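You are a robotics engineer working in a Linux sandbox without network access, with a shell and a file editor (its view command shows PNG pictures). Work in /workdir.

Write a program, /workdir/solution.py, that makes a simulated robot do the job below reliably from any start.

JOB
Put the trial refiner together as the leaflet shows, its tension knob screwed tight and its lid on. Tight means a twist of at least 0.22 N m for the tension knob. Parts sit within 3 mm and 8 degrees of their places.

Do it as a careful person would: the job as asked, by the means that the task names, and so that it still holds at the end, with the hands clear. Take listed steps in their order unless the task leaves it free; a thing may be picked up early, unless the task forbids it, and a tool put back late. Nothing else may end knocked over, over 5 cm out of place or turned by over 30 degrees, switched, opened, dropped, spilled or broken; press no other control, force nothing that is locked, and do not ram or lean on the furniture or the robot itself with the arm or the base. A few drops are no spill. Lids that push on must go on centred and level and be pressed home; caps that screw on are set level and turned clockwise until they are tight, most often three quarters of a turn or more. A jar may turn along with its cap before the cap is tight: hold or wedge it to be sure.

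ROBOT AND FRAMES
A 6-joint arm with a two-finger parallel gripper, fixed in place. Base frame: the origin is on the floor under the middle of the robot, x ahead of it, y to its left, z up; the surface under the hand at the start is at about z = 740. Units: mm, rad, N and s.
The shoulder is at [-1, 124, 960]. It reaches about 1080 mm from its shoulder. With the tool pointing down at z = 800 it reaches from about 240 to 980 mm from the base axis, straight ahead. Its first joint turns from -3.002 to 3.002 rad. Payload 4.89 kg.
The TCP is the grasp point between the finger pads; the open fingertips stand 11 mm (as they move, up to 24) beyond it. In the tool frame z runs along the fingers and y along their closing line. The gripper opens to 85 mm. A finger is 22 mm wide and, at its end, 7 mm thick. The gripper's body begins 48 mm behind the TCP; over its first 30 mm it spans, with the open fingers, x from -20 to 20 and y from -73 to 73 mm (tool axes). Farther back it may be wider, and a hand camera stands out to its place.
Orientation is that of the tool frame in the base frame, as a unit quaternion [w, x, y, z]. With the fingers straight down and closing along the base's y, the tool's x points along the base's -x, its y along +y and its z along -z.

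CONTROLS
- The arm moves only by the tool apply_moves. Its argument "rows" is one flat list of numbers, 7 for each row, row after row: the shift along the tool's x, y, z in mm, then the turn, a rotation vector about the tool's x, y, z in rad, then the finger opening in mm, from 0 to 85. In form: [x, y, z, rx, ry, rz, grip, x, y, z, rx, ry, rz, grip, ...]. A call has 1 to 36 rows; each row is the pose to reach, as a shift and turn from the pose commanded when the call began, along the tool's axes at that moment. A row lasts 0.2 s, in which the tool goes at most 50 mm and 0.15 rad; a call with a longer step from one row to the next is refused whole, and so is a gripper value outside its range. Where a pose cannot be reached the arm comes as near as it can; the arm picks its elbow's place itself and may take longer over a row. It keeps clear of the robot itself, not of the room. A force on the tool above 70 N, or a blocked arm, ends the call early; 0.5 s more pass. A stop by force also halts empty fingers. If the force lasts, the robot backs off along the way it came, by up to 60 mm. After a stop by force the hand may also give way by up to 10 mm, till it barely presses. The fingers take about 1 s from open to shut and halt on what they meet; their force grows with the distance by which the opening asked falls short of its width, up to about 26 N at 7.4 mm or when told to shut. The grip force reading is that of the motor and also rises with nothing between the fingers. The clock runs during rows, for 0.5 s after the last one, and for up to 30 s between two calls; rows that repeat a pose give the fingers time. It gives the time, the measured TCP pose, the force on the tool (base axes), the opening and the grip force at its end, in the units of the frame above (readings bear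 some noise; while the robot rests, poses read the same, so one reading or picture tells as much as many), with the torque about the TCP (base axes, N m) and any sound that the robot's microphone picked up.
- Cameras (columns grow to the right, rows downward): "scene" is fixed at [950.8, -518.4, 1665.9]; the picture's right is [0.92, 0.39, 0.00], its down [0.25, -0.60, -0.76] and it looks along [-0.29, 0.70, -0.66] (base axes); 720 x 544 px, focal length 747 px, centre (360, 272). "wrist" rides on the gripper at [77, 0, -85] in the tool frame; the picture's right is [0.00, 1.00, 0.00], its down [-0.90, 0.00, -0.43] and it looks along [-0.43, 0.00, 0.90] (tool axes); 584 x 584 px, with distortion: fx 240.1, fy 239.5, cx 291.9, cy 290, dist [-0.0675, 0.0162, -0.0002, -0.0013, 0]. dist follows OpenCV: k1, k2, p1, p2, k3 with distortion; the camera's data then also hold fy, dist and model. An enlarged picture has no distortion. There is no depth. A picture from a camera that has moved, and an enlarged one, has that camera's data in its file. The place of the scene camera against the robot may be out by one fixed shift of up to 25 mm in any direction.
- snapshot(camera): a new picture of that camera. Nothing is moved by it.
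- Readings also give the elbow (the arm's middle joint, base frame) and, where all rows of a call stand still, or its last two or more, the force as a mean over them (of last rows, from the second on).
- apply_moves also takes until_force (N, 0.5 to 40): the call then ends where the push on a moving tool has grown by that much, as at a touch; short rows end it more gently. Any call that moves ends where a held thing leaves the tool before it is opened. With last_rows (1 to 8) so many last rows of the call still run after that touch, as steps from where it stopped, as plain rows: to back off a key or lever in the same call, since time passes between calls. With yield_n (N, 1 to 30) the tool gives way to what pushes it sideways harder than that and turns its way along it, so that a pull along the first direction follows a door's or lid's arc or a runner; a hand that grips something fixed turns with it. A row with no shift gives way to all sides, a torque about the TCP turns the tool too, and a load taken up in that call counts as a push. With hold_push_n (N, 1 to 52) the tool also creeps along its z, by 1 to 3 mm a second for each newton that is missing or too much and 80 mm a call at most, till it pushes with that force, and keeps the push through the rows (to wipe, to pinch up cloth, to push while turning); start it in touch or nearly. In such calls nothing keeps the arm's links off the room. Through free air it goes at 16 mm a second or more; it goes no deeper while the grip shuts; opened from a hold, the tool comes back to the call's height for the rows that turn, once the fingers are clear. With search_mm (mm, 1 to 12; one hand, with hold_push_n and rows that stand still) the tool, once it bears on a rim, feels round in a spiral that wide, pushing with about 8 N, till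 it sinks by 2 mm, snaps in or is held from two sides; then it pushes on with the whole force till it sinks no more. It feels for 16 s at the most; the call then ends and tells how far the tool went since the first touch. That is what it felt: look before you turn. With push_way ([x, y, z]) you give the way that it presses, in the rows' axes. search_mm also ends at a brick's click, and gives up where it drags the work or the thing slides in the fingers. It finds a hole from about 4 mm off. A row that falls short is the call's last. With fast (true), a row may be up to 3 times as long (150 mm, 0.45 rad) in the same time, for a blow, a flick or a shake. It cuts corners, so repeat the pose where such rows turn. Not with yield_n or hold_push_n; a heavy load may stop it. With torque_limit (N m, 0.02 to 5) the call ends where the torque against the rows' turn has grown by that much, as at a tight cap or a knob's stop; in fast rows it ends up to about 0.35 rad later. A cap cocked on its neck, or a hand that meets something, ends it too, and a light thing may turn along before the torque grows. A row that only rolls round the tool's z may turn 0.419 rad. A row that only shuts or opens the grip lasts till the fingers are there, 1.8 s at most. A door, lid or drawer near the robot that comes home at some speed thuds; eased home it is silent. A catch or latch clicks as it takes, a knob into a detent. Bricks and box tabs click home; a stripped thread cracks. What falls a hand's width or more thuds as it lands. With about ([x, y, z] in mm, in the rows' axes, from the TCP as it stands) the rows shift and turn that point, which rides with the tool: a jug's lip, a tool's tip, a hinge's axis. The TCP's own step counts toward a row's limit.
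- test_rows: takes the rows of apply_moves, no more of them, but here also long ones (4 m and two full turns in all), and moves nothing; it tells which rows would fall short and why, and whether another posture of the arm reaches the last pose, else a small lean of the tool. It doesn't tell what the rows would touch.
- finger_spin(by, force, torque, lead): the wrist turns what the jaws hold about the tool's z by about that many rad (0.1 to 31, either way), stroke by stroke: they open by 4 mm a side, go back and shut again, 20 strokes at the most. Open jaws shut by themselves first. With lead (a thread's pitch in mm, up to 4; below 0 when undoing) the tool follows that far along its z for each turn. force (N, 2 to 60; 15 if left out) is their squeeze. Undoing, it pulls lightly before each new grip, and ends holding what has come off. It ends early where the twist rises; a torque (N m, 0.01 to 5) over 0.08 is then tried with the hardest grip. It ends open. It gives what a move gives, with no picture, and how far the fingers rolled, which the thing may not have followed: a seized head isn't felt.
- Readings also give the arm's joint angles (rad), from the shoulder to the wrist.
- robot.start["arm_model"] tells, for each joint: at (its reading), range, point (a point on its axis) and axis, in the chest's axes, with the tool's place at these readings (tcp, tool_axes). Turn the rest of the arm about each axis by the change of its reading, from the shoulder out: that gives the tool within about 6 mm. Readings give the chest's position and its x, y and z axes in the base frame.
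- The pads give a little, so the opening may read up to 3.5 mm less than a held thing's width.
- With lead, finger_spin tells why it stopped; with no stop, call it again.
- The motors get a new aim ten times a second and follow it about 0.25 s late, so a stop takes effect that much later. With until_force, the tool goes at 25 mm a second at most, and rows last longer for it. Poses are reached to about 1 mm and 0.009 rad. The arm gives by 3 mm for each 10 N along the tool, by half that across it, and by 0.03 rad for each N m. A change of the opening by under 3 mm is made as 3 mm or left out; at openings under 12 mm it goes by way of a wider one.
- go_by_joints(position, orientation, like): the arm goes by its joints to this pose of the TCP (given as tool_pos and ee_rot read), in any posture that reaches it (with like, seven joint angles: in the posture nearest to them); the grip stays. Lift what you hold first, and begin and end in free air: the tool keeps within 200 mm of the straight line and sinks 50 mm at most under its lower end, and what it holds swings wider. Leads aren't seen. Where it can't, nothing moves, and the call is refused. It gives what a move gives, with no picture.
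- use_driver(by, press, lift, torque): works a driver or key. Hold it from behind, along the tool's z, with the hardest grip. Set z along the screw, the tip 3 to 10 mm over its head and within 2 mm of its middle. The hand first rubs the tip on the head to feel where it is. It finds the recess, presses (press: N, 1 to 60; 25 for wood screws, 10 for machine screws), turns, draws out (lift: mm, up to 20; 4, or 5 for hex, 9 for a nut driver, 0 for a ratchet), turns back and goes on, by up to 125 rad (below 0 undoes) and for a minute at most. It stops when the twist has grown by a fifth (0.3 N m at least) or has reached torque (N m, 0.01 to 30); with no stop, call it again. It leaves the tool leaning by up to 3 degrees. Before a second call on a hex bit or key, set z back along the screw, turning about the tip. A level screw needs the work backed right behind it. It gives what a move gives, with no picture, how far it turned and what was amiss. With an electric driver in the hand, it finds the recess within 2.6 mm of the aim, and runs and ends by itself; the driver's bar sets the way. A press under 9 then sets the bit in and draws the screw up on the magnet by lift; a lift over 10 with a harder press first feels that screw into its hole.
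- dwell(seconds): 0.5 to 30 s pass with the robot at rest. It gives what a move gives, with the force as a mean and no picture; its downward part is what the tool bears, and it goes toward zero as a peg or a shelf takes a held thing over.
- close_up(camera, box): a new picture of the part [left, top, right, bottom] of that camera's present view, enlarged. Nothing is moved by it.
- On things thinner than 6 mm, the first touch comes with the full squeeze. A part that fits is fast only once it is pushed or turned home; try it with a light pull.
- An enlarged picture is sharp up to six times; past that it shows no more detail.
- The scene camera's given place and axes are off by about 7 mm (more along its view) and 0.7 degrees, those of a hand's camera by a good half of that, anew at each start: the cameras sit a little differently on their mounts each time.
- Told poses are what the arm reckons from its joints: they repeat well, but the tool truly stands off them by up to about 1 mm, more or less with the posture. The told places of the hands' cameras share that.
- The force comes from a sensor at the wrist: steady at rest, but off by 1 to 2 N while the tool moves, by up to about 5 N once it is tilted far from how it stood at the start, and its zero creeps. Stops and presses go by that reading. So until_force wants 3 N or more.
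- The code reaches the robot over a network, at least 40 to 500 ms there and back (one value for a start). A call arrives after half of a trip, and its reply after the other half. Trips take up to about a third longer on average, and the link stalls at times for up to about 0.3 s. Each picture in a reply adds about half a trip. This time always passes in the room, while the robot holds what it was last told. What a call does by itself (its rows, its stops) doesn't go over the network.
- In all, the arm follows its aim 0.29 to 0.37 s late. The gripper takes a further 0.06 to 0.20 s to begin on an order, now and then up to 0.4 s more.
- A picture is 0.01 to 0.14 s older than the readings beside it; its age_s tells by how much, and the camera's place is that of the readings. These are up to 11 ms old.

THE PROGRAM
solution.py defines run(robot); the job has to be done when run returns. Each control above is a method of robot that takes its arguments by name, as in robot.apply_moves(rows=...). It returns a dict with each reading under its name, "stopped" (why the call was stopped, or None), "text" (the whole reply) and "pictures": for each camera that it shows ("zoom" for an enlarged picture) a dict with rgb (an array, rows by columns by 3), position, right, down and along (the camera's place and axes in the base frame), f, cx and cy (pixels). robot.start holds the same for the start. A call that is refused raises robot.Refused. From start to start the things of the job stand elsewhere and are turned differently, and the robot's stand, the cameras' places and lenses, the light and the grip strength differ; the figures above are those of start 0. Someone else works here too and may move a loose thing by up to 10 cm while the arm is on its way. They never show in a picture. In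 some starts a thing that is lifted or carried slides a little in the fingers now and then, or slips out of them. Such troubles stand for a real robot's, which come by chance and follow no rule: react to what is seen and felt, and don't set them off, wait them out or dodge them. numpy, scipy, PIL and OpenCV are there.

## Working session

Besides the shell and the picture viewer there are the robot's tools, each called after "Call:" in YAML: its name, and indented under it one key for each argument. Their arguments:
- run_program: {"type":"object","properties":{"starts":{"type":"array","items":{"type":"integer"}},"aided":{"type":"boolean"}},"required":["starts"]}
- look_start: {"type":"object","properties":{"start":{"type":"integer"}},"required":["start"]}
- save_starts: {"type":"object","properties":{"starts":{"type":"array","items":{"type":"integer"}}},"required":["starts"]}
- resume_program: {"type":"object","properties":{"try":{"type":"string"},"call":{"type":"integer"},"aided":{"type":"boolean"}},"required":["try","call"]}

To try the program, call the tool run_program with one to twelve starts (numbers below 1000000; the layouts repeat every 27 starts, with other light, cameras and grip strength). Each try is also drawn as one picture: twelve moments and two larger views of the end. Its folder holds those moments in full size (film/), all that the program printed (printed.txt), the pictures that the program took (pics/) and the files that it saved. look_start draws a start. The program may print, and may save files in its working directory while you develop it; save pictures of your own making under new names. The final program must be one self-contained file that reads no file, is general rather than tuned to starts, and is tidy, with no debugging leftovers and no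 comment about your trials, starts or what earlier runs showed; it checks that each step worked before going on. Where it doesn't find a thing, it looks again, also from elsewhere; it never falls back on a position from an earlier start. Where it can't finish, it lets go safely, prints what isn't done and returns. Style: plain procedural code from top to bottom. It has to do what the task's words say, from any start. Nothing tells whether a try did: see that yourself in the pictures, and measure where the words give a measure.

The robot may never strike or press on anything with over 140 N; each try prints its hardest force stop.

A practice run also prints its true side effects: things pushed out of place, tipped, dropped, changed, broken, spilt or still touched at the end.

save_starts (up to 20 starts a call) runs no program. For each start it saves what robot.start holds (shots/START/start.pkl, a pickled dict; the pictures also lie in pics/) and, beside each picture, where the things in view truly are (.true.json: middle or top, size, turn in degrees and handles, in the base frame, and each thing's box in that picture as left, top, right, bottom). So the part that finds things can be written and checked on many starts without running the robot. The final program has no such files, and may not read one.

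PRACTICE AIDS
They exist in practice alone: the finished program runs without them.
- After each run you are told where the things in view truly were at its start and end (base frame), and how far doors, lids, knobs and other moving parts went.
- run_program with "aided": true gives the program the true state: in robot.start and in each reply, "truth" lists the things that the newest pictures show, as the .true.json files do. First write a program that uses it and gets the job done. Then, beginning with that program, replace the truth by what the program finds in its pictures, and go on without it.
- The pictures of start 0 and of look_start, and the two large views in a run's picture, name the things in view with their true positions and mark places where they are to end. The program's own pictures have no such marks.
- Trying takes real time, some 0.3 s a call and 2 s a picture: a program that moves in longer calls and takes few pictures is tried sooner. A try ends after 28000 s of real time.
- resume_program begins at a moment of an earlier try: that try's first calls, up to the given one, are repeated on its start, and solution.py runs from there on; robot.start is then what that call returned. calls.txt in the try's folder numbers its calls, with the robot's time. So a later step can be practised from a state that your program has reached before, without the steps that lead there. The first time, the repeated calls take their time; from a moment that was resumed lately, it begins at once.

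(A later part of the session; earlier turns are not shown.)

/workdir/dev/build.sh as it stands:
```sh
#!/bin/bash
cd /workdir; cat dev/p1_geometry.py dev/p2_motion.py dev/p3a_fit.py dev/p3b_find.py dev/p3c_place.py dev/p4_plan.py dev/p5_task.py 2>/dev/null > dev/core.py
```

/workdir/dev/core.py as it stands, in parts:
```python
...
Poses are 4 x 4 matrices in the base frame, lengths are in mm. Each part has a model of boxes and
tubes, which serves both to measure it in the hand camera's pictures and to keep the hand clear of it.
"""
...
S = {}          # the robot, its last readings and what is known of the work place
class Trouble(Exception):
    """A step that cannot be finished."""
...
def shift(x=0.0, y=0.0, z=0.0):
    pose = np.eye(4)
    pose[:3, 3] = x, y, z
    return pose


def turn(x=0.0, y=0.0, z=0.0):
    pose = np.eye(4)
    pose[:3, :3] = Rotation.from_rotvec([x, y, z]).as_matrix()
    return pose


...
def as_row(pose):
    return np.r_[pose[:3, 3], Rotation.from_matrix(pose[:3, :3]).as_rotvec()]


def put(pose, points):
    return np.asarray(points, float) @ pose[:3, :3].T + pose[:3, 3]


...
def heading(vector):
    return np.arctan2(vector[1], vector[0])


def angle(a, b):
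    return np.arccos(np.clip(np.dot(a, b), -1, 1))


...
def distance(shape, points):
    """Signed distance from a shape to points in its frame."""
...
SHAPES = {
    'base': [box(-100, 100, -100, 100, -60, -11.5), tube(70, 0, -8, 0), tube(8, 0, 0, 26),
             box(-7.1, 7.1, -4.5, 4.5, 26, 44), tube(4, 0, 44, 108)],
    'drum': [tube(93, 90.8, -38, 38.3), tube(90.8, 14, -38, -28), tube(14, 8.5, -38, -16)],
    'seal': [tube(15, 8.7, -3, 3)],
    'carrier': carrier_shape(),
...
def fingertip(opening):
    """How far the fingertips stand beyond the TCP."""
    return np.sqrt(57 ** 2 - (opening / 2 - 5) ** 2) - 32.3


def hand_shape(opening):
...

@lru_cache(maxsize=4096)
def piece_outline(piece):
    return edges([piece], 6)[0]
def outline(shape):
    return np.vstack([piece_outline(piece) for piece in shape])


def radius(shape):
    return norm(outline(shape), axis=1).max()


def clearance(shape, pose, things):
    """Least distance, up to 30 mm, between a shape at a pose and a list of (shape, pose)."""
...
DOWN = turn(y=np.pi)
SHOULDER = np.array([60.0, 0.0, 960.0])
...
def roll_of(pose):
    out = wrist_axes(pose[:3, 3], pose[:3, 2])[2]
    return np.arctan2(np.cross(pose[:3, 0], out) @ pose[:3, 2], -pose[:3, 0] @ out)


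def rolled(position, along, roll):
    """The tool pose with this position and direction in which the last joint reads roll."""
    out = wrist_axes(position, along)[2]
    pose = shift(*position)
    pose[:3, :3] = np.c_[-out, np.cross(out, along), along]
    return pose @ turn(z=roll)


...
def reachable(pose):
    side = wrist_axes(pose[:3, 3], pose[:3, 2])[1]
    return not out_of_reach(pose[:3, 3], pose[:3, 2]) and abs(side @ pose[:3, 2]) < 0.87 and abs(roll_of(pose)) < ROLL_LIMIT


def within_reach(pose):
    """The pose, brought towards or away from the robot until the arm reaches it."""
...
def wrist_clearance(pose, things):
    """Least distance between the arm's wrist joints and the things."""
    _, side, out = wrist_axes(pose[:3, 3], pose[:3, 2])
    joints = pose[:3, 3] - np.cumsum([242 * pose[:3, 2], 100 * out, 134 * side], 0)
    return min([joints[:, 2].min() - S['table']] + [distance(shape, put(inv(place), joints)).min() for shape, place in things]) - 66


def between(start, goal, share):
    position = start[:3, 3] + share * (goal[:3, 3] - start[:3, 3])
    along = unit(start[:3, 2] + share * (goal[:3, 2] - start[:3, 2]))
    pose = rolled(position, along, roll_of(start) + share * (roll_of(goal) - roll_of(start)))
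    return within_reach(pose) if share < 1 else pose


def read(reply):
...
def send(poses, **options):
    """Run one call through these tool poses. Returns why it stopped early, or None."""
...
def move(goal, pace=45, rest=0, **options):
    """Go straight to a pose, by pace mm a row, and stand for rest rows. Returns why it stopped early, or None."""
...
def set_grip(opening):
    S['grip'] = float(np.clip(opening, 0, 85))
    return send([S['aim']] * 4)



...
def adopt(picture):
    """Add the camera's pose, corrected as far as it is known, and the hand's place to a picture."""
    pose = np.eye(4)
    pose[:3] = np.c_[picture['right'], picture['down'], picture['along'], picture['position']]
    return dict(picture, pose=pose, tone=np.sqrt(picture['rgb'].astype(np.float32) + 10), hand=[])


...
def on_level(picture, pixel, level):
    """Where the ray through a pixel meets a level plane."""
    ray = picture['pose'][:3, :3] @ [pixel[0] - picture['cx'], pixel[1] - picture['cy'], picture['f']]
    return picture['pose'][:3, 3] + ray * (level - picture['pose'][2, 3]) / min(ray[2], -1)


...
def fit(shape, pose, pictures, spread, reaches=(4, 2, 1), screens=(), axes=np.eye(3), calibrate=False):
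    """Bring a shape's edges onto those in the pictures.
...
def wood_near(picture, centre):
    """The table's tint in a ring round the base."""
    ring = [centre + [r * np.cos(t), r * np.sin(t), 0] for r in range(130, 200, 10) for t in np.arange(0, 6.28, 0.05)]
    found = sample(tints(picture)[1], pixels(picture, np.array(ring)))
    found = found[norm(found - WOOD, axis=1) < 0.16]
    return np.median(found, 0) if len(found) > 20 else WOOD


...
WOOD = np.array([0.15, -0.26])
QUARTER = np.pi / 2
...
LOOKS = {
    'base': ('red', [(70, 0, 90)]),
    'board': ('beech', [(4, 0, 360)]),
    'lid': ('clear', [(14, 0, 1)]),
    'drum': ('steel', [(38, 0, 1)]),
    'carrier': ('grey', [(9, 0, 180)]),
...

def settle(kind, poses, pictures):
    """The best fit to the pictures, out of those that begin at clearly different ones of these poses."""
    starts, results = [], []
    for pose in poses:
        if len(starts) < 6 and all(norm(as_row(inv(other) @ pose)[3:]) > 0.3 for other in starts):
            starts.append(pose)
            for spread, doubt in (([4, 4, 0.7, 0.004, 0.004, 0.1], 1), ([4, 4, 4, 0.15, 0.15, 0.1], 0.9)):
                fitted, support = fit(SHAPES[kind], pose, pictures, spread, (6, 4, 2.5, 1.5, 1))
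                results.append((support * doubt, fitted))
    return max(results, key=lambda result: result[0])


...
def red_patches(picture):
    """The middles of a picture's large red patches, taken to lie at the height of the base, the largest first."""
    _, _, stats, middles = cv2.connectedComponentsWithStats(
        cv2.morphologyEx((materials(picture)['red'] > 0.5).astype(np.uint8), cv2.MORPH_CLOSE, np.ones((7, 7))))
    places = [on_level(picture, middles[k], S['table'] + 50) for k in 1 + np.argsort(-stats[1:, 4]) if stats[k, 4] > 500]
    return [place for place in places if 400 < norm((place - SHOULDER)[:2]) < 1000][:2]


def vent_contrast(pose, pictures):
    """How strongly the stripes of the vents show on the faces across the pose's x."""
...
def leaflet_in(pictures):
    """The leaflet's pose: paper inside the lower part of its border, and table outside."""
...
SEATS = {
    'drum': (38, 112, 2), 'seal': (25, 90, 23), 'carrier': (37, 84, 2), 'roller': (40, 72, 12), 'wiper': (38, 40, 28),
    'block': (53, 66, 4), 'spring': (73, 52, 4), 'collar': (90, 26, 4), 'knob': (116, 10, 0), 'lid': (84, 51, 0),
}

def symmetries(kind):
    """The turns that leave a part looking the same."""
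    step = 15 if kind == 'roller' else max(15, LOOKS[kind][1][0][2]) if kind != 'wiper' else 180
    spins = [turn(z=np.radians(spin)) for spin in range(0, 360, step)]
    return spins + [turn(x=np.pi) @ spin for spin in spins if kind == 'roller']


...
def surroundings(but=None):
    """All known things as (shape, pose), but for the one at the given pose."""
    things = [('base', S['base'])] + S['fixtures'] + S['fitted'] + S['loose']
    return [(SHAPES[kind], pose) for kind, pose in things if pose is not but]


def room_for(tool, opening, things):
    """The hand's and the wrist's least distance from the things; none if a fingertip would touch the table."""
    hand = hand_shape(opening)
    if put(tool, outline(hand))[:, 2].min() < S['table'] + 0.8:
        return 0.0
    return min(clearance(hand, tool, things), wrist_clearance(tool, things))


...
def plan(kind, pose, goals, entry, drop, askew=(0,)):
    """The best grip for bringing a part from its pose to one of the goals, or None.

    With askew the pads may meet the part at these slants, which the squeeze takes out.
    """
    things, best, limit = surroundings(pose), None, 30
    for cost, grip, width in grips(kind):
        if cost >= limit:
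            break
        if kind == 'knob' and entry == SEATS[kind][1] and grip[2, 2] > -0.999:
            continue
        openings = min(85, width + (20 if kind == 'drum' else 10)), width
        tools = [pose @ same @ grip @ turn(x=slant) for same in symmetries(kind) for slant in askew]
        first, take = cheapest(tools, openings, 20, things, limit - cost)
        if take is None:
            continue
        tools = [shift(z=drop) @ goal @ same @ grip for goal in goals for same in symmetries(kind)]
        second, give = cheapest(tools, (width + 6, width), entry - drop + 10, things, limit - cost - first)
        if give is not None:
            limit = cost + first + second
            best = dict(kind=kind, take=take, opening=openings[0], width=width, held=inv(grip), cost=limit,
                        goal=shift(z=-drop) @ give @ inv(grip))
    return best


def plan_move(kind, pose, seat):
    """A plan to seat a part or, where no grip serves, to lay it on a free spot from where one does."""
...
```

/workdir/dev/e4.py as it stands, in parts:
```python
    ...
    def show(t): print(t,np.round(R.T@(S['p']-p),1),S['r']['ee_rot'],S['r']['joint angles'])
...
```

```bash
cd /workdir/dev; python3 - <<'E'
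s=open('p4_plan.py').read()
s=s.replace("step = 15 if kind == 'roller' else max(15, LOOKS[kind][1][0][2]) if kind != 'wiper' else 180",
"step = {'roller': 10, 'knob': 60, 'carrier': 180, 'wiper': 180, 'block': 180}.get(kind, 15)")
s=s.replace("""        tools = [pose @ same @ grip @ turn(x=slant) for same in symmetries(kind) for slant in askew]
""","""        tips = shift(z=fingertip(width))
        tools = [pose @ same @ grip @ tips @ turn(x=slant) @ inv(tips) for same in symmetries(kind) for slant in askew]
""")
s=s.replace("def symmetries(kind):","@lru_cache\ndef symmetries(kind):")
open('p4_plan.py','w').write(s)
E
cat > p5_task.py <<'E'


# ---------------------------------------------------------------- going about and looking

def go(goal, **options):
    """Move through free air; anything that ends the move early is trouble."""
    stopped = move(goal, **options)
    if S['held'] and S['width'] < S['held']['reading'] - 2:
        raise Trouble(f"the {S['held']['kind']} has slipped out of the fingers")
    if stopped:
        raise Trouble(stopped)


def is_free(tool, things, floor):
    """Whether the hand and what it holds keep well clear of the things, and floor mm over the table."""
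    bodies = [(hand_shape(round(S['width'])), tool)]
    if S['held']:
        bodies.append((SHAPES[S['held']['kind']], tool @ S['held']['held']))
    return wrist_clearance(tool, things) > 10 and all(
        put(pose, outline(shape))[:, 2].min() > S['table'] + floor and clearance(shape, pose, things) > 11
        for shape, pose in bodies)


def travel(goal):
    """Go up, across at the lowest free height, and down to a pose."""
    start, things = S['aim'], surroundings()
    way = norm((goal - start)[:2, 3])
    swing = abs(roll_of(goal) - roll_of(start)) + angle(start[:3, 2], goal[:3, 2])
    shares = np.linspace(0, 1, int(way / 18 + swing / 0.18) + 2)
    shares = shares[np.argsort(np.arange(len(shares)) * 0.618 % 1)]
    for height in np.arange(min(start[2, 3], goal[2, 3]), S['table'] + 450, 15):
        up, over = (within_reach(shift(z=max(0, height - pose[2, 3])) @ pose) for pose in (start, goal))
        if all(is_free(between(up, over, share), things, 70 if way > 80 else 25) for share in shares):
            break
    for pose in (up, over):
        if norm(pose - S['aim']) > 0.01 and norm(pose - goal) > 0.01:
            go(pose, pace=30 if S['held'] else 45)
    go(goal, pace=25 if S['held'] else 35, rest=2)


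def look(point, span):
    """An enlarged picture, from where the hand camera is, of what lies within span mm of a point."""
    lens = S['robot'].start['pictures']['wrist']
    x, y, z = put(inv(S['tool'] @ S['camera']), point)
    scale = lens['f'] / z * (1 + lens['dist'][0] * min(1.5, (x * x + y * y) / z ** 2))
    half = np.clip(scale * span, 49, 200)
    u, v = np.clip([lens['cx'] + scale * x, lens['cy'] + scale * y], half, 583 - half)
    reply = S['robot'].close_up(camera='wrist', box=[int(u - half), int(v - half), int(u + half), int(v + half)])
    picture = adopt(reply['pictures']['zoom'])
    S['tool'] = picture['pose'] @ inv(S['camera'])
    return dict(picture, pose=picture['pose'] @ S['mount'], wood=S['wood'], hand=[(hand_shape(S['width'])[5:], S['tool'])])


def view(point, height, roll, span):
    """Point the tool at a point from about this height, and look at it."""
    way, things = heading(point - SHOULDER), surroundings()
    for back in range(height, 520, 25):
        for lean in np.radians([*range(0, 60, 5), -10, -20]):
            along = np.array([np.sin(lean) * np.cos(way), np.sin(lean) * np.sin(way), -np.cos(lean)])
            tool = rolled(point - back * along, along, roll)
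            if reachable(tool):
                if is_free(tool, things, 40):
                    travel(tool)
                    return look(point, span)
                break
    raise Trouble('a place cannot be looked at')


def near(point, but=None):
    """The things that may hide something at a point."""
    return [(shape, pose) for shape, pose in surroundings(but) if distance(shape, put(inv(pose), point)) < 110]


def ground(point):
    """The point under this one on the table, or on the board that lies there."""
    boards = [pose for kind, pose in S['fixtures'] if kind == 'board']
    raised = any((np.abs(put(inv(board), point)[:2]) < [135, 55]).all() for board in boards)
    return np.r_[point[:2], S['table'] + 8 * raised]


# ---------------------------------------------------------------- finding the base and the parts

def sight_base():
    """A rough pose of the base, seen from over the red patches that the cameras show."""
    home = S['aim']
    for swing in (0, 0.5, -0.5):
        go(shift(*SHOULDER) @ turn(z=swing) @ shift(*-SHOULDER) @ shift(z=max(0, S['table'] + 350 - home[2, 3])) @ home)
        scene = dict(adopt(S['robot'].snapshot(camera='scene')['pictures']['scene']), wood=WOOD)
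        for patch in red_patches(scene) or red_patches(look(put(S['tool'], [0, 0, 300]), 500)):
            picture = view(patch, 340, 0, 260)
            picture['wood'] = S['wood'] = wood_near(picture, ground(patch))
            for score, poses in sightings('base', picture, ground(patch), 150, 1):
                if score > 0.3:
                    return poses[0], picture
    raise Trouble('the base was not found')


def measure_base():
    """Measure the base from all round, which also tells how the hand camera sits on its mount."""
    S['base'], first = sight_base()
    centre = S['base'][:3, 3]
    front = heading(S['base'][:, 0])
    front += QUARTER * np.round((heading(centre - SHOULDER) - front) / QUARTER)
    pictures = [first]
    for way, lean, height in ((-2.1, 0, 190), (-QUARTER, 0.45, 230), (0, 0.5, 230), (0, 0, 170), (QUARTER, 0.45, 230), (2.1, 0, 190)):
        travel(within_reach(shift(*centre) @ turn(z=front + way) @ turn(y=-lean) @ DOWN @ shift(z=-height)))
        pictures.append(look(centre, 165))
    base, support = fit(SHAPES['base'], S['base'], pictures, [20, 20, 3, 0.003, 0.003, 0.1],
                        (12, 8, 5, 3, 2, 1, 1), calibrate=True)
    if support < 0.4:
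        raise Trouble('the base could not be measured')
    base = shift(*base[:3, 3]) @ turn(z=heading(base[:, 0]))
    S['base'] = max(base, base @ turn(z=QUARTER), key=lambda pose: vent_contrast(pose, pictures))
    S['table'] = base[2, 3] - 70


def is_taken(kind, pose, but=None):
    """Whether a sighting falls on something that is known to be another thing."""
    point = pose[:3, 3]
    return distance(SHAPES['base'], put(inv(S['base']), point)) < 0 or any(
        norm((place - pose)[:2, 3]) < (0.75 * radius(SHAPES[other]) if (kind, other) != ('collar', 'wiper') else 0)
        for other, place in S['loose'] if place is not but)


def survey(roll=0.0):
    """Look over the table round the base, and note where the leaflet, the board and the loose parts are."""
    frame = shift(*S['base'][:2, 3], S['table']) @ turn(z=heading(S['base'][:, 3]))
    places = [(-120, y) for y in (-450, -150, 150, 450)] + [(170, y) for y in (450, 150, -150, -450)]
    pictures = [view(put(frame, [x, y, 0]), 400, roll, 270) for x, y in places]
    middles = [on_level(picture, np.array(picture['rgb'].shape[:2]) / 2, S['table']) for picture in pictures]
    if not S['fixtures']:
        S['fixtures'] = [('leaflet', leaflet_in(pictures[4:])[1])]
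    S['loose'] = []
    for kind in list(LOOKS)[1:]:
        known = [other for other, _ in S['fitted'] + S['fixtures']]
        wanted = (ORDER + ['board']).count(kind) - known.count(kind)
        found = [(score - 0.15 * sum(other == kind and norm((place - poses[0])[:2, 3]) < 15 for other, place in S['doubts']), poses[0])
                 for picture, middle in zip(pictures, middles) if wanted
                 for score, poses in sightings(kind, picture, middle, 330, 3)]
        for score, pose in sorted(found, key=lambda sighting: -sighting[0]):
            if wanted and score > 0.35 and not is_taken(kind, pose):
                wanted -= 1
                S['loose'].append((kind, pose))
        if kind == 'board' and S['loose']:
            S['fixtures'].append(('board', measure_board(S['loose'].pop()[1])))


def measure_board(pose):
    picture = view(pose[:3, 3], 300, 0, 230)
    for _, poses in sightings('board', picture, ground(pose[:3, 3]), 120, 1):
        pose = settle('board', poses, [picture], ())[1]
    return pose


def crossing(first, a, second, b):
    """The point on one picture's ray through a that comes nearest to another picture's ray through b."""
    rays = np.c_[a - first['pose'][:3, 3], second['pose'][:3, 3] - b]
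    length = np.linalg.lstsq(rays, (second['pose'] - first['pose'])[:3, 3], rcond=None)[0][0]
    return first['pose'][:3, 3] + length * rays[:, 0]


def refresh_neighbours(picture, but):
    """Bring the small things round a part up to date from a picture of it."""
    for k, (kind, pose) in enumerate(S['loose']):
        if pose is not but and radius(SHAPES[kind]) < 60 and norm((pose - but)[:2, 3]) < 110:
            for score, poses in sightings(kind, picture, ground(pose[:3, 3]), 20, 1):
                if score > 0.5:
                    S['loose'][k] = kind, settle(kind, poses, [picture], ())[1]


def measure(kind, guess):
    """Find a part near its last known pose, from two sides. Returns its pose, the pictures and the fit's support."""
    size = radius(SHAPES[kind])
    for roll, other in ((0, 2.1), (-2.1, 0), (2.1, -2.1)):
        first = view(guess[:3, 3], 240 if size > 60 else 170, roll, 190 if size > 60 else 130)
        seen = [(score, poses) for score, poses in sightings(kind, first, ground(guess[:3, 3]), 115, 3)
                if score > 0.3 and not is_taken(kind, poses[0], guess)]
        if not seen:
            continue
        score, poses = max(seen, key=lambda sighting: sighting[0] - norm((sighting[1][0] - guess)[:2, 3]) / 600)
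        place = poses[0][:3, 3]
        refresh_neighbours(first, guess)
        second = view(place, 130 if size > 60 else 100, other, size + 35)
        raised = []
        for _, again in sightings(kind, second, ground(place), 20, 1) if kind in ('wiper', 'roller') else ():
            middle = crossing(first, place, second, again[0][:3, 3])
            raised = [shift(*middle - pose[:3, 3]) @ pose for pose in again] if norm(middle - place) < 25 else []
        support, pose = max((settle(kind, starts, [first, second], near(place, guess)) for starts in (poses, raised) if starts),
                            key=lambda result: result[0])
        if score + support > 1.0:
            return pose, [first, second], support
    return None


def find(kind):
    """Measure the nearest loose part of a kind; look the table over again if it is not where it was."""
    for roll in (None, 0.0, 1.2, -1.2):
        if roll is not None:
            survey(roll)
        for k in sorted(range(len(S['loose'])), key=lambda k: norm((S['loose'][k][1] - S['tool'])[:2, 3])):
            if S['loose'][k][0] == kind:
                found = measure(kind, S['loose'][k][1])
                if found:
                    S['loose'][k] = kind, found[0]
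                    return found
                S['doubts'].append(S['loose'][k])
    return None


# ---------------------------------------------------------------- handling a part

def pick(job, pose, pictures, support):
    """Take a part as planned, after a last look whether it is still there."""
    kind, shape = job['kind'], SHAPES[job['kind']]
    set_grip(job['opening'])
    travel(job['take'] @ shift(z=-40))
    last, screens = look(pose[:3, 3], radius(shape) + 20), near(pose[:3, 3], pose)
    seen, still = fit(shape, pose, [last], [3, 3, 0.3, 0.004, 0.004, 0.05], (3, 2, 1), screens)
    if still < 0.5 * support or norm((seen - pose)[:3, 3]) > 2.5:
        raise Trouble(f'the {kind} is not where it was measured')
    better = fit(shape, pose, pictures + [last], [1, 1, 0.5, 0.01, 0.01, 0.02], (1.5, 1), screens)[0]
    take = better @ inv(pose) @ job['take']
    if move(take, pace=5, rest=1, until_force=5) and norm((S['tool'] - take)[:3, 3]) > 2.5:
        raise Trouble(f'the fingers met something on the way to the {kind}')
    set_grip(job['width'] - 5 if kind == 'seal' else 0)
    if not -3.5 < S['width'] - job['width'] < 2.5:
        raise Trouble(f"the {kind} is not in the fingers, which read {S['width']} mm")
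    S['loose'] = [thing for thing in S['loose'] if thing[1] is not pose]
    job['held'] = shift(*put(inv(S['tool']), take[:3, 3]) * [1, 0, 1]) @ job['held']
    S['held'] = dict(job, reading=S['width'], home=pose)
    go(within_reach(shift(z=25) @ S['aim']), pace=5)
    if kind in ('drum', 'carrier'):
        S['spots'].append(ground(pose[:3, 3]))


def regauge():
    """Look how the held part sits in the fingers."""
    shape = SHAPES[S['held']['kind']]
    picture = look((S['tool'] @ S['held']['held'])[:3, 3], radius(shape) + 15)
    results = []
    for spread, reaches, doubt in (([1, 0.5, 0.7, 0.01, 0.02, 0.01], (1.5, 1, 0.7), 1),
                                   ([5, 0.5, 5, 0.02, 0.2, 0.02], (8, 5, 3, 2, 1, 0.7), 0.9)):
        pose, support = fit(shape, S['tool'] @ S['held']['held'], [picture], spread, reaches, axes=S['tool'][:3, :3])
        results.append((support * doubt, pose))
    support, pose = max(results, key=lambda result: result[0])
    S['held']['held'] = inv(S['tool']) @ pose
    return support


def height_over(goal):
    return (S['tool'] @ S['held']['held'] - goal)[2, 3]


def lower(goal, entry, drop):
    """Bring the held part over a goal and feel it down, to where it is home or may be let go."""
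    kind = S['held']['kind']
    enough = max(drop + 4, 20 * (kind == 'carrier'))
    for nudge in ((0, 0), (0, 0), (1, 0), (-1, 0), (0, 1), (0, -1)):
        travel(shift(z=entry + 14) @ goal @ inv(S['held']['held']))
        regauge()
        tool = shift(*nudge) @ goal @ inv(S['held']['held'])
        things = surroundings()
        lowest = next((h for h in range(0, drop, 2) if room_for(shift(z=h) @ tool, S['held']['width'] + 6, things) > 1.2), drop)
        go(shift(z=entry + 5) @ tool, pace=5, rest=1)
        move(shift(z=lowest if lowest > 4 else -2) @ tool, pace=2.5, until_force=4)
        if height_over(goal) < enough:
            return
        go(shift(z=entry + 14) @ tool, pace=8)
    raise Trouble(f'the {kind} does not go down into its place')


def let_go(lift):
    opening = max(16, S['held']['width'] + 6)
    S['held'] = None
    set_grip(opening)
    go(within_reach(shift(z=lift) @ S['aim']), pace=10)


def push(force, rows=8):
    return send([S['aim']] * rows, hold_push_n=force, push_way=[float(v) for v in -S['aim'][2, :3]])


def press_carrier(seat):
    """Press on the hub, with a finger on each side of the spindle, which seats the seal too."""
    set_grip(13)
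    tools = [seat @ same @ shift(z=9) @ DOWN @ shift(z=-fingertip(13)) for same in symmetries('carrier')]
    tool = min(tools, key=lambda pose: abs(roll_of(pose)))
    travel(shift(z=75) @ tool)
    move(shift(z=-1) @ tool, pace=5, until_force=5)
    push(18, 10)
    go(shift(z=80) @ tool, pace=12)


def tighten():
    """Screw the knob down until its twist has risen to the torque asked for."""
    push(8)
    S['held'] = None
    for _ in range(6):
        reply = read(S['robot'].finger_spin(by=4 * np.pi, force=15, torque=0.3, lead=1.25))
        S['aim'], S['grip'] = S['tool'], float(S['width'])
        if reply['stopped']:
            break
    go(shift(z=40) @ S['aim'], pace=10)
    if 'torque asked' not in (reply['stopped'] or ''):
        raise Trouble('the knob did not come tight')


def seen_at(kind, seat):
    """A fitted part's pose as two pictures show it, and the fit's support."""
    set_grip(85)
    size = radius(SHAPES[kind])
    pictures = [view(seat[:3, 3], 130 if size > 60 else 100, roll, size + 25) for roll in (-1.0, 1.0)]
    screens = near(seat[:3, 3])
    results = [fit(SHAPES[kind], shift(z=up) @ seat, pictures, [2, 2, 3, 0.05, 0.05, 0.04], (3, 2, 1), screens)
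               for up in (0, 6, 12, 18)]
    return max(results, key=lambda result: result[1])


def seat_of(kind):
    """Where the next part of a kind belongs."""
    carriers = [pose for other, pose in S['fitted'] if other == 'carrier']
    frame = S['base']
    if carriers and kind in ('roller', 'wiper', 'block'):
        frame = shift(*frame[:3, 3]) @ turn(z=heading(carriers[0][:, 0]))
    side = -1 if any(other == kind for other, _ in S['fitted']) else 1
    return (frame @ shift(45 * side * (kind == 'roller'), 59.3 * side * (kind == 'wiper'), SEATS[kind][0])
            @ turn(y=QUARTER * (kind == 'roller')))


def fit_part(kind):
    """One go at a part: into its seat, or to a better spot on the table. Returns whether it is seated."""
    set_grip(85)
    found = find(kind)
    if not found:
        raise Trouble(f'the {kind} was not found')
    seat = seat_of(kind)
    job = plan_move(kind, found[0], seat)
    if not job:
        raise Trouble(f'there is no way to take the {kind}')
    pick(job, *found)
    if not job['seats']:
        lower(job['goal'], 10, 1)
        let_go(30)
        S['loose'].append((kind, job['goal']))
        return False
    lower(job['goal'], *SEATS[kind][1:])
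    if kind == 'knob':
        tighten()
        seat = shift(z=-8) @ seat
    else:
        if kind == 'lid':
            push(15)
        let_go(SEATS[kind][1])
    if kind == 'carrier':
        press_carrier(seat)
    pose, support = seen_at(kind, seat)
    S['fitted'].append((kind, pose if kind == 'carrier' else seat))
    return True


def recover():
    """Get the hand free and empty again."""
    if S['held'] and S['width'] > S['held']['reading'] - 2:
        home = S['held']['home']
        kind = S['held']['kind']
        lower(home, 10, 1)
        let_go(30)
        S['loose'].append((kind, home))
    elif S['held']:
        S['loose'].append((S['held']['kind'], shift(*ground(S['tool'][:3, 3]))))
        S['held'] = None
    else:
        set_grip(S['width'] + 10)
        move(within_reach(S['aim'] @ shift(z=-50)), pace=10)


ORDER = ['drum', 'seal', 'carrier', 'roller', 'roller', 'wiper', 'wiper', 'block', 'spring', 'collar', 'knob', 'lid']


def run(robot):
    S.update(robot=robot, grip=85.0, held=None, table=740.0, wood=WOOD, mount=np.eye(4), base=shift(z=-1000),
             fixtures=[], fitted=[], loose=[], spots=[], doubts=[])
    read(robot.start)
    S['aim'] = S['tool']
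    S['camera'] = inv(S['tool']) @ adopt(robot.start['pictures']['wrist'])['pose']
    measure_base()
    survey()
    for kind in ORDER:
        for _ in range(6):
            try:
                if fit_part(kind):
                    break
            except Trouble as trouble:
                print(f'{kind}: {trouble}')
                recover()
        else:
            print('Not done:', ', '.join(ORDER[len(S['fitted']):]))
            return
    print('The refiner is put together.')
E
python3 - <<'E'
s=open('/workdir/dev/p3b_find.py').read()
s=s.replace("def settle(kind, poses, pictures):","def settle(kind, poses, pictures, screens):")
i=s.index("            for spread, doubt in (([4, 4, 0.7")
s=s[:i]+'''            loose = [([4, 4, 4, 0.15, 0.15, 0.1], 0.95)] if kind in ('wiper', 'roller') else []
            for spread, doubt in [([4, 4, 0.7, 0.004, 0.004, 0.1], 1)] + loose:
                fitted, support = fit(SHAPES[kind], pose, pictures, spread, (6, 4, 2.5, 1.5, 1), screens)
                results.append((support * doubt, fitted))
    return max(results, key=lambda result: result[0])
'''
open('/workdir/dev/p3b_find.py','w').write(s)
E
cat > hook.py <<'E'


# ---- dev only
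import pickle, time, traceback
np.set_printoptions(precision=1, suppress=True, linewidth=200)
H = dict(truth=[], pics=[], states=[], out=open('log.txt', 'w'), t0=time.time(), n=0)
def note(*a):
    print('%4d %4.0f' % (H['n'], S['reply']['clock']), *a, file=H['out'], flush=True)
def tru(kind, p):
    c = [t for t in H['truth'] if t['name'].split()[-1] == kind]
    if not c: return '-'
    t = min(c, key=lambda t: norm(np.array(t['centre']) - p[:3, 3]))
    ax = 2 if kind in ('wiper', 'roller') and abs(p[2, 2]) < .7 else 0
    per = {'carrier': 180, 'block': 180, 'knob': 60, 'wiper': 180, 'roller': 180, 'base': 180}.get(kind, 1e-3)
    dy = (np.degrees(heading(p[:, ax])) - t['yaw'] + 30 * (kind == 'knob') + per / 2) % per - per / 2
    return 'err %s dyaw %.0f tilt %.0f/%d' % (p[:3, 3] - t['centre'], dy, np.degrees(np.arccos(np.clip(p[2, 2], -1, 1))), t['tilt'])
class Spy:
    def __init__(self, r): self.r = r; self.start = r.start; self.Refused = r.Refused
    def __getattr__(self, name):
        def call(**k):
            H['n'] += 1
            r = getattr(self.r, name)(**k)
            if r.get('pictures') and r.get('truth'): H['truth'] = r['truth']
            if r.get('stopped'): note('   stop', name, r['stopped'][:110], r['tool_pos'], r['ft_force'], r['grip_width'])
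            for l in r['text'].split('\n'):
                if 'sound' in l or 'heard' in l or 'short' in l: note('   text', l[:160])
            return r
        return call
def wrap(name, after):
    f = globals()[name]
    def g(*a, **k):
        r = f(*a, **k); after(r, *a, **k); return r
    globals()[name] = g
def keep(r, *a):
    import sys
    st = [f.name for f in traceback.extract_stack() if f.name not in ('g', 'keep', 'view', 'run', 'fit_part')]
    H['pics'].append(dict({k: v for k, v in r.items() if k not in ('rgb', 'tone', 'looks')}, truth=H['truth'], label=st[-1], n=H['n'], tool=S['tool'], width=S['width'],
                          state=pickle.dumps({k: v for k, v in S.items() if k not in ('robot', 'reply')})))
wrap('look', keep)
wrap('measure_base', lambda r: note('base', tru('base', S['base']), 'mount', as_row(S['mount'])[:3], np.degrees(as_row(S['mount'])[3:])))
wrap('survey', lambda r, *a: note('survey', *['%s(%d,%d)' % (k, *p[:2, 3]) for k, p in S['fixtures'] + S['loose']]))
wrap('measure', lambda r, k, g: note(k, 'measured', r and '%.2f %s moved %d' % (r[2], tru(k, r[0]), norm((r[0] - g)[:2, 3]))))
wrap('plan_move', lambda r, k, *a: note('  plan', r and 'seats=%d cost %.1f lean %.0f' % (r['seats'], r['cost'], np.degrees(np.arccos(-r['take'][2, 2])))))
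wrap('pick', lambda r, *a: note('  picked', S['held']['reading'], S['width']))
_regauge = regauge
def regauge():
    before = S['held']['held']; r = _regauge(); d = as_row(S['held']['held'] @ inv(before))
    note('  in hand %.2f' % r, 'shift', (S['held']['held'] - before)[:3, 3], np.degrees(d[3:]), tru(S['held']['kind'], S['tool'] @ S['held']['held'])); return r
wrap('lower', lambda r, g, *a: note('  lowered to %.1f' % height_over(g), S['force']))
wrap('push', lambda r, *a: note('  pushed %.1f' % (S['tool'][2, 3] - S['base'][2, 3]), S['force']))
wrap('seen_at', lambda r, k, s: note('  seen %.2f' % r[1], (r[0] - s)[:3, 3], np.degrees(as_row(inv(s) @ r[0])[3:]), '| seat', tru(k, s)))
_recover = recover
def recover(*a):
    note('TROUBLE', traceback.format_exc().strip().split('\n')[-1][:200]); return _recover(*a)
_run = run
def run(robot):
    try: _run(Spy(robot))
    except Exception: note(traceback.format_exc()); print(traceback.format_exc()[-300:])
    finally:
        note('end; real %.0f s, cpu %.0f s' % (time.time() - H['t0'], time.process_time())); pickle.dump(H['pics'], open('pics.pkl', 'wb'))
E
cat > mk.sh <<'E'
#!/bin/bash
cd /workdir; dev/build.sh; cat dev/core.py dev/hook.py > solution.py; python3 -m pyflakes dev/core.py 2>/dev/null; python3 -c "import ast;ast.parse(open('solution.py').read())"; wc -l dev/core.py
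E
chmod +x mk.sh; ./mk.sh
```

```text
1132 dev/core.py
```

Call:
run_program:
  starts: [1,3]
  aided: true

```text
start 1: the program ran to its end; ended at 464 s after 206 calls; force stops 0; side effects: none; picture: runs/020_start1/film.png
truly, at the start (base frame, mm): trial refiner base middle [418.0, -414.0, 829.0], turned -44.0 degrees; refiner drum middle [517.0, -173.0, 778.0], turned -130.0 degrees; spindle seal middle [607.0, 38.0, 743.0], turned -89.0 degrees; stone carrier middle [174.0, -456.0, 749.0], turned -135.0 degrees; granite roller middle [393.0, -685.0, 770.0], turned 111.0 degrees; drum wiper middle [86.0, -633.0, 746.0], turned -44.0 degrees; granite roller middle [269.0, -825.0, 770.0], turned 171.0 degrees; drum wiper middle [56.0, -558.0, 746.0], turned 109.0 degrees; pressure block middle [60.0, -708.0, 747.0], turned 6.0 degrees; tension spring middle [752.0, -234.0, 753.0], turned -94.0 degrees; spring collar middle [94.0, -792.0, 744.0], turned 24.0 degrees; drum lid middle [647.0, -343.0, 754.0], turned -135.0 degrees; tension knob middle [789.0, -400.0, 755.0], turned 98.0 degrees; leaflet middle [626.0, -671.0, 873.0], turned -137.0 degrees
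truly, at the end (base frame, mm): trial refiner base middle [418.0, -414.0, 829.0], turned -44.0 degrees; refiner drum middle [419.0, -413.0, 848.0], turned -172.0 degrees; spindle seal middle [419.0, -413.0, 835.0], turned -128.0 degrees; stone carrier middle [419.0, -414.0, 847.0], turned -45.0 degrees; granite roller middle [387.0, -381.0, 850.0], turned 135.0 degrees; drum wiper middle [377.0, -455.0, 848.0], turned -45.0 degrees; granite roller middle [451.0, -445.0, 850.0], turned 135.0 degrees; drum wiper middle [56.0, -558.0, 746.0], turned 109.0 degrees; pressure block middle [60.0, -708.0, 747.0], turned 6.0 degrees; tension spring middle [752.0, -234.0, 753.0], turned -94.0 degrees; spring collar middle [94.0, -792.0, 744.0], turned 24.0 degrees; drum lid middle [647.0, -343.0, 754.0], turned -135.0 degrees; tension knob middle [789.0, -400.0, 755.0], turned 98.0 degrees; draining board middle [262.0, -672.0, 752.0], turned -135.0 degrees
drum: the drum is not where it was measured
154, in call
    r = getattr(self.r, name)(**k)
           ~~~~~~~~~~~~^^
Refused: row 1 steps farther than a row can; nothing moved

start 3: the program ran to its end; ended at 998 s after 489 calls; force stops 0; side effects: none; picture: runs/020_start3/film.png
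truly, at the start (base frame, mm): trial refiner base middle [672.0, -372.0, 829.0], turned -135.0 degrees; refiner drum middle [558.0, -172.0, 778.0], turned -144.0 degrees; spindle seal middle [732.0, -110.0, 743.0], turned -92.0 degrees; stone carrier middle [289.0, -402.0, 749.0], turned -149.0 degrees; granite roller middle [514.0, -539.0, 778.0], turned 51.0 degrees; drum wiper middle [152.0, -673.0, 746.0], turned 139.0 degrees; granite roller middle [477.0, -747.0, 770.0], turned 180.0 degrees; drum wiper middle [479.0, -424.0, 746.0], turned -110.0 degrees; pressure block middle [191.0, -548.0, 747.0], turned -84.0 degrees; tension spring middle [656.0, -45.0, 753.0], turned 92.0 degrees; spring collar middle [241.0, -642.0, 744.0], turned -58.0 degrees; drum lid middle [923.0, -276.0, 754.0], turned 59.0 degrees; tension knob middle [811.0, 51.0, 755.0], turned -65.0 degrees; draining board middle [403.0, -601.0, 752.0], turned -135.0 degrees; leaflet middle [774.0, -619.0, 873.0], turned -139.0 degrees
truly, at the end (base frame, mm): trial refiner base middle [672.0, -372.0, 829.0], turned -135.0 degrees; refiner drum middle [671.0, -373.0, 848.0], turned -144.0 degrees; stone carrier middle [672.0, -373.0, 847.0], turned 46.0 degrees; granite roller middle [704.0, -339.0, 850.0], turned -134.0 degrees; drum wiper middle [715.0, -414.0, 848.0], turned -134.0 degrees; granite roller middle [641.0, -407.0, 850.0], turned 46.0 degrees; drum wiper middle [629.0, -332.0, 848.0], turned 47.0 degrees; pressure block middle [672.0, -373.0, 863.0], turned 45.0 degrees; tension spring middle [671.0, -372.0, 883.0], turned 146.0 degrees; spring collar middle [672.0, -373.0, 900.0], turned -22.0 degrees; drum lid middle [923.0, -276.0, 754.0], turned 59.0 degrees;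 tension knob middle [812.0, 54.0, 755.0], turned -64.0 degrees
spring: the spring is not where it was measured
spring: the spring does not go down into its place
spring: the spring does not go down into its place
knob: the knob is not in the fingers, which read 36.9 mm
knob: the knob is not in the fingers, which read 36.9 mm
knob: the knob is not in the fingers, which read 36.9 mm
knob: the knob is not in the fingers, which read 36.9 mm
knob: the knob is not in the fingers, which read 36.9 mm
knob: the knob is not in the fingers, which read 36.9 mm
Not done: knob, lid
```

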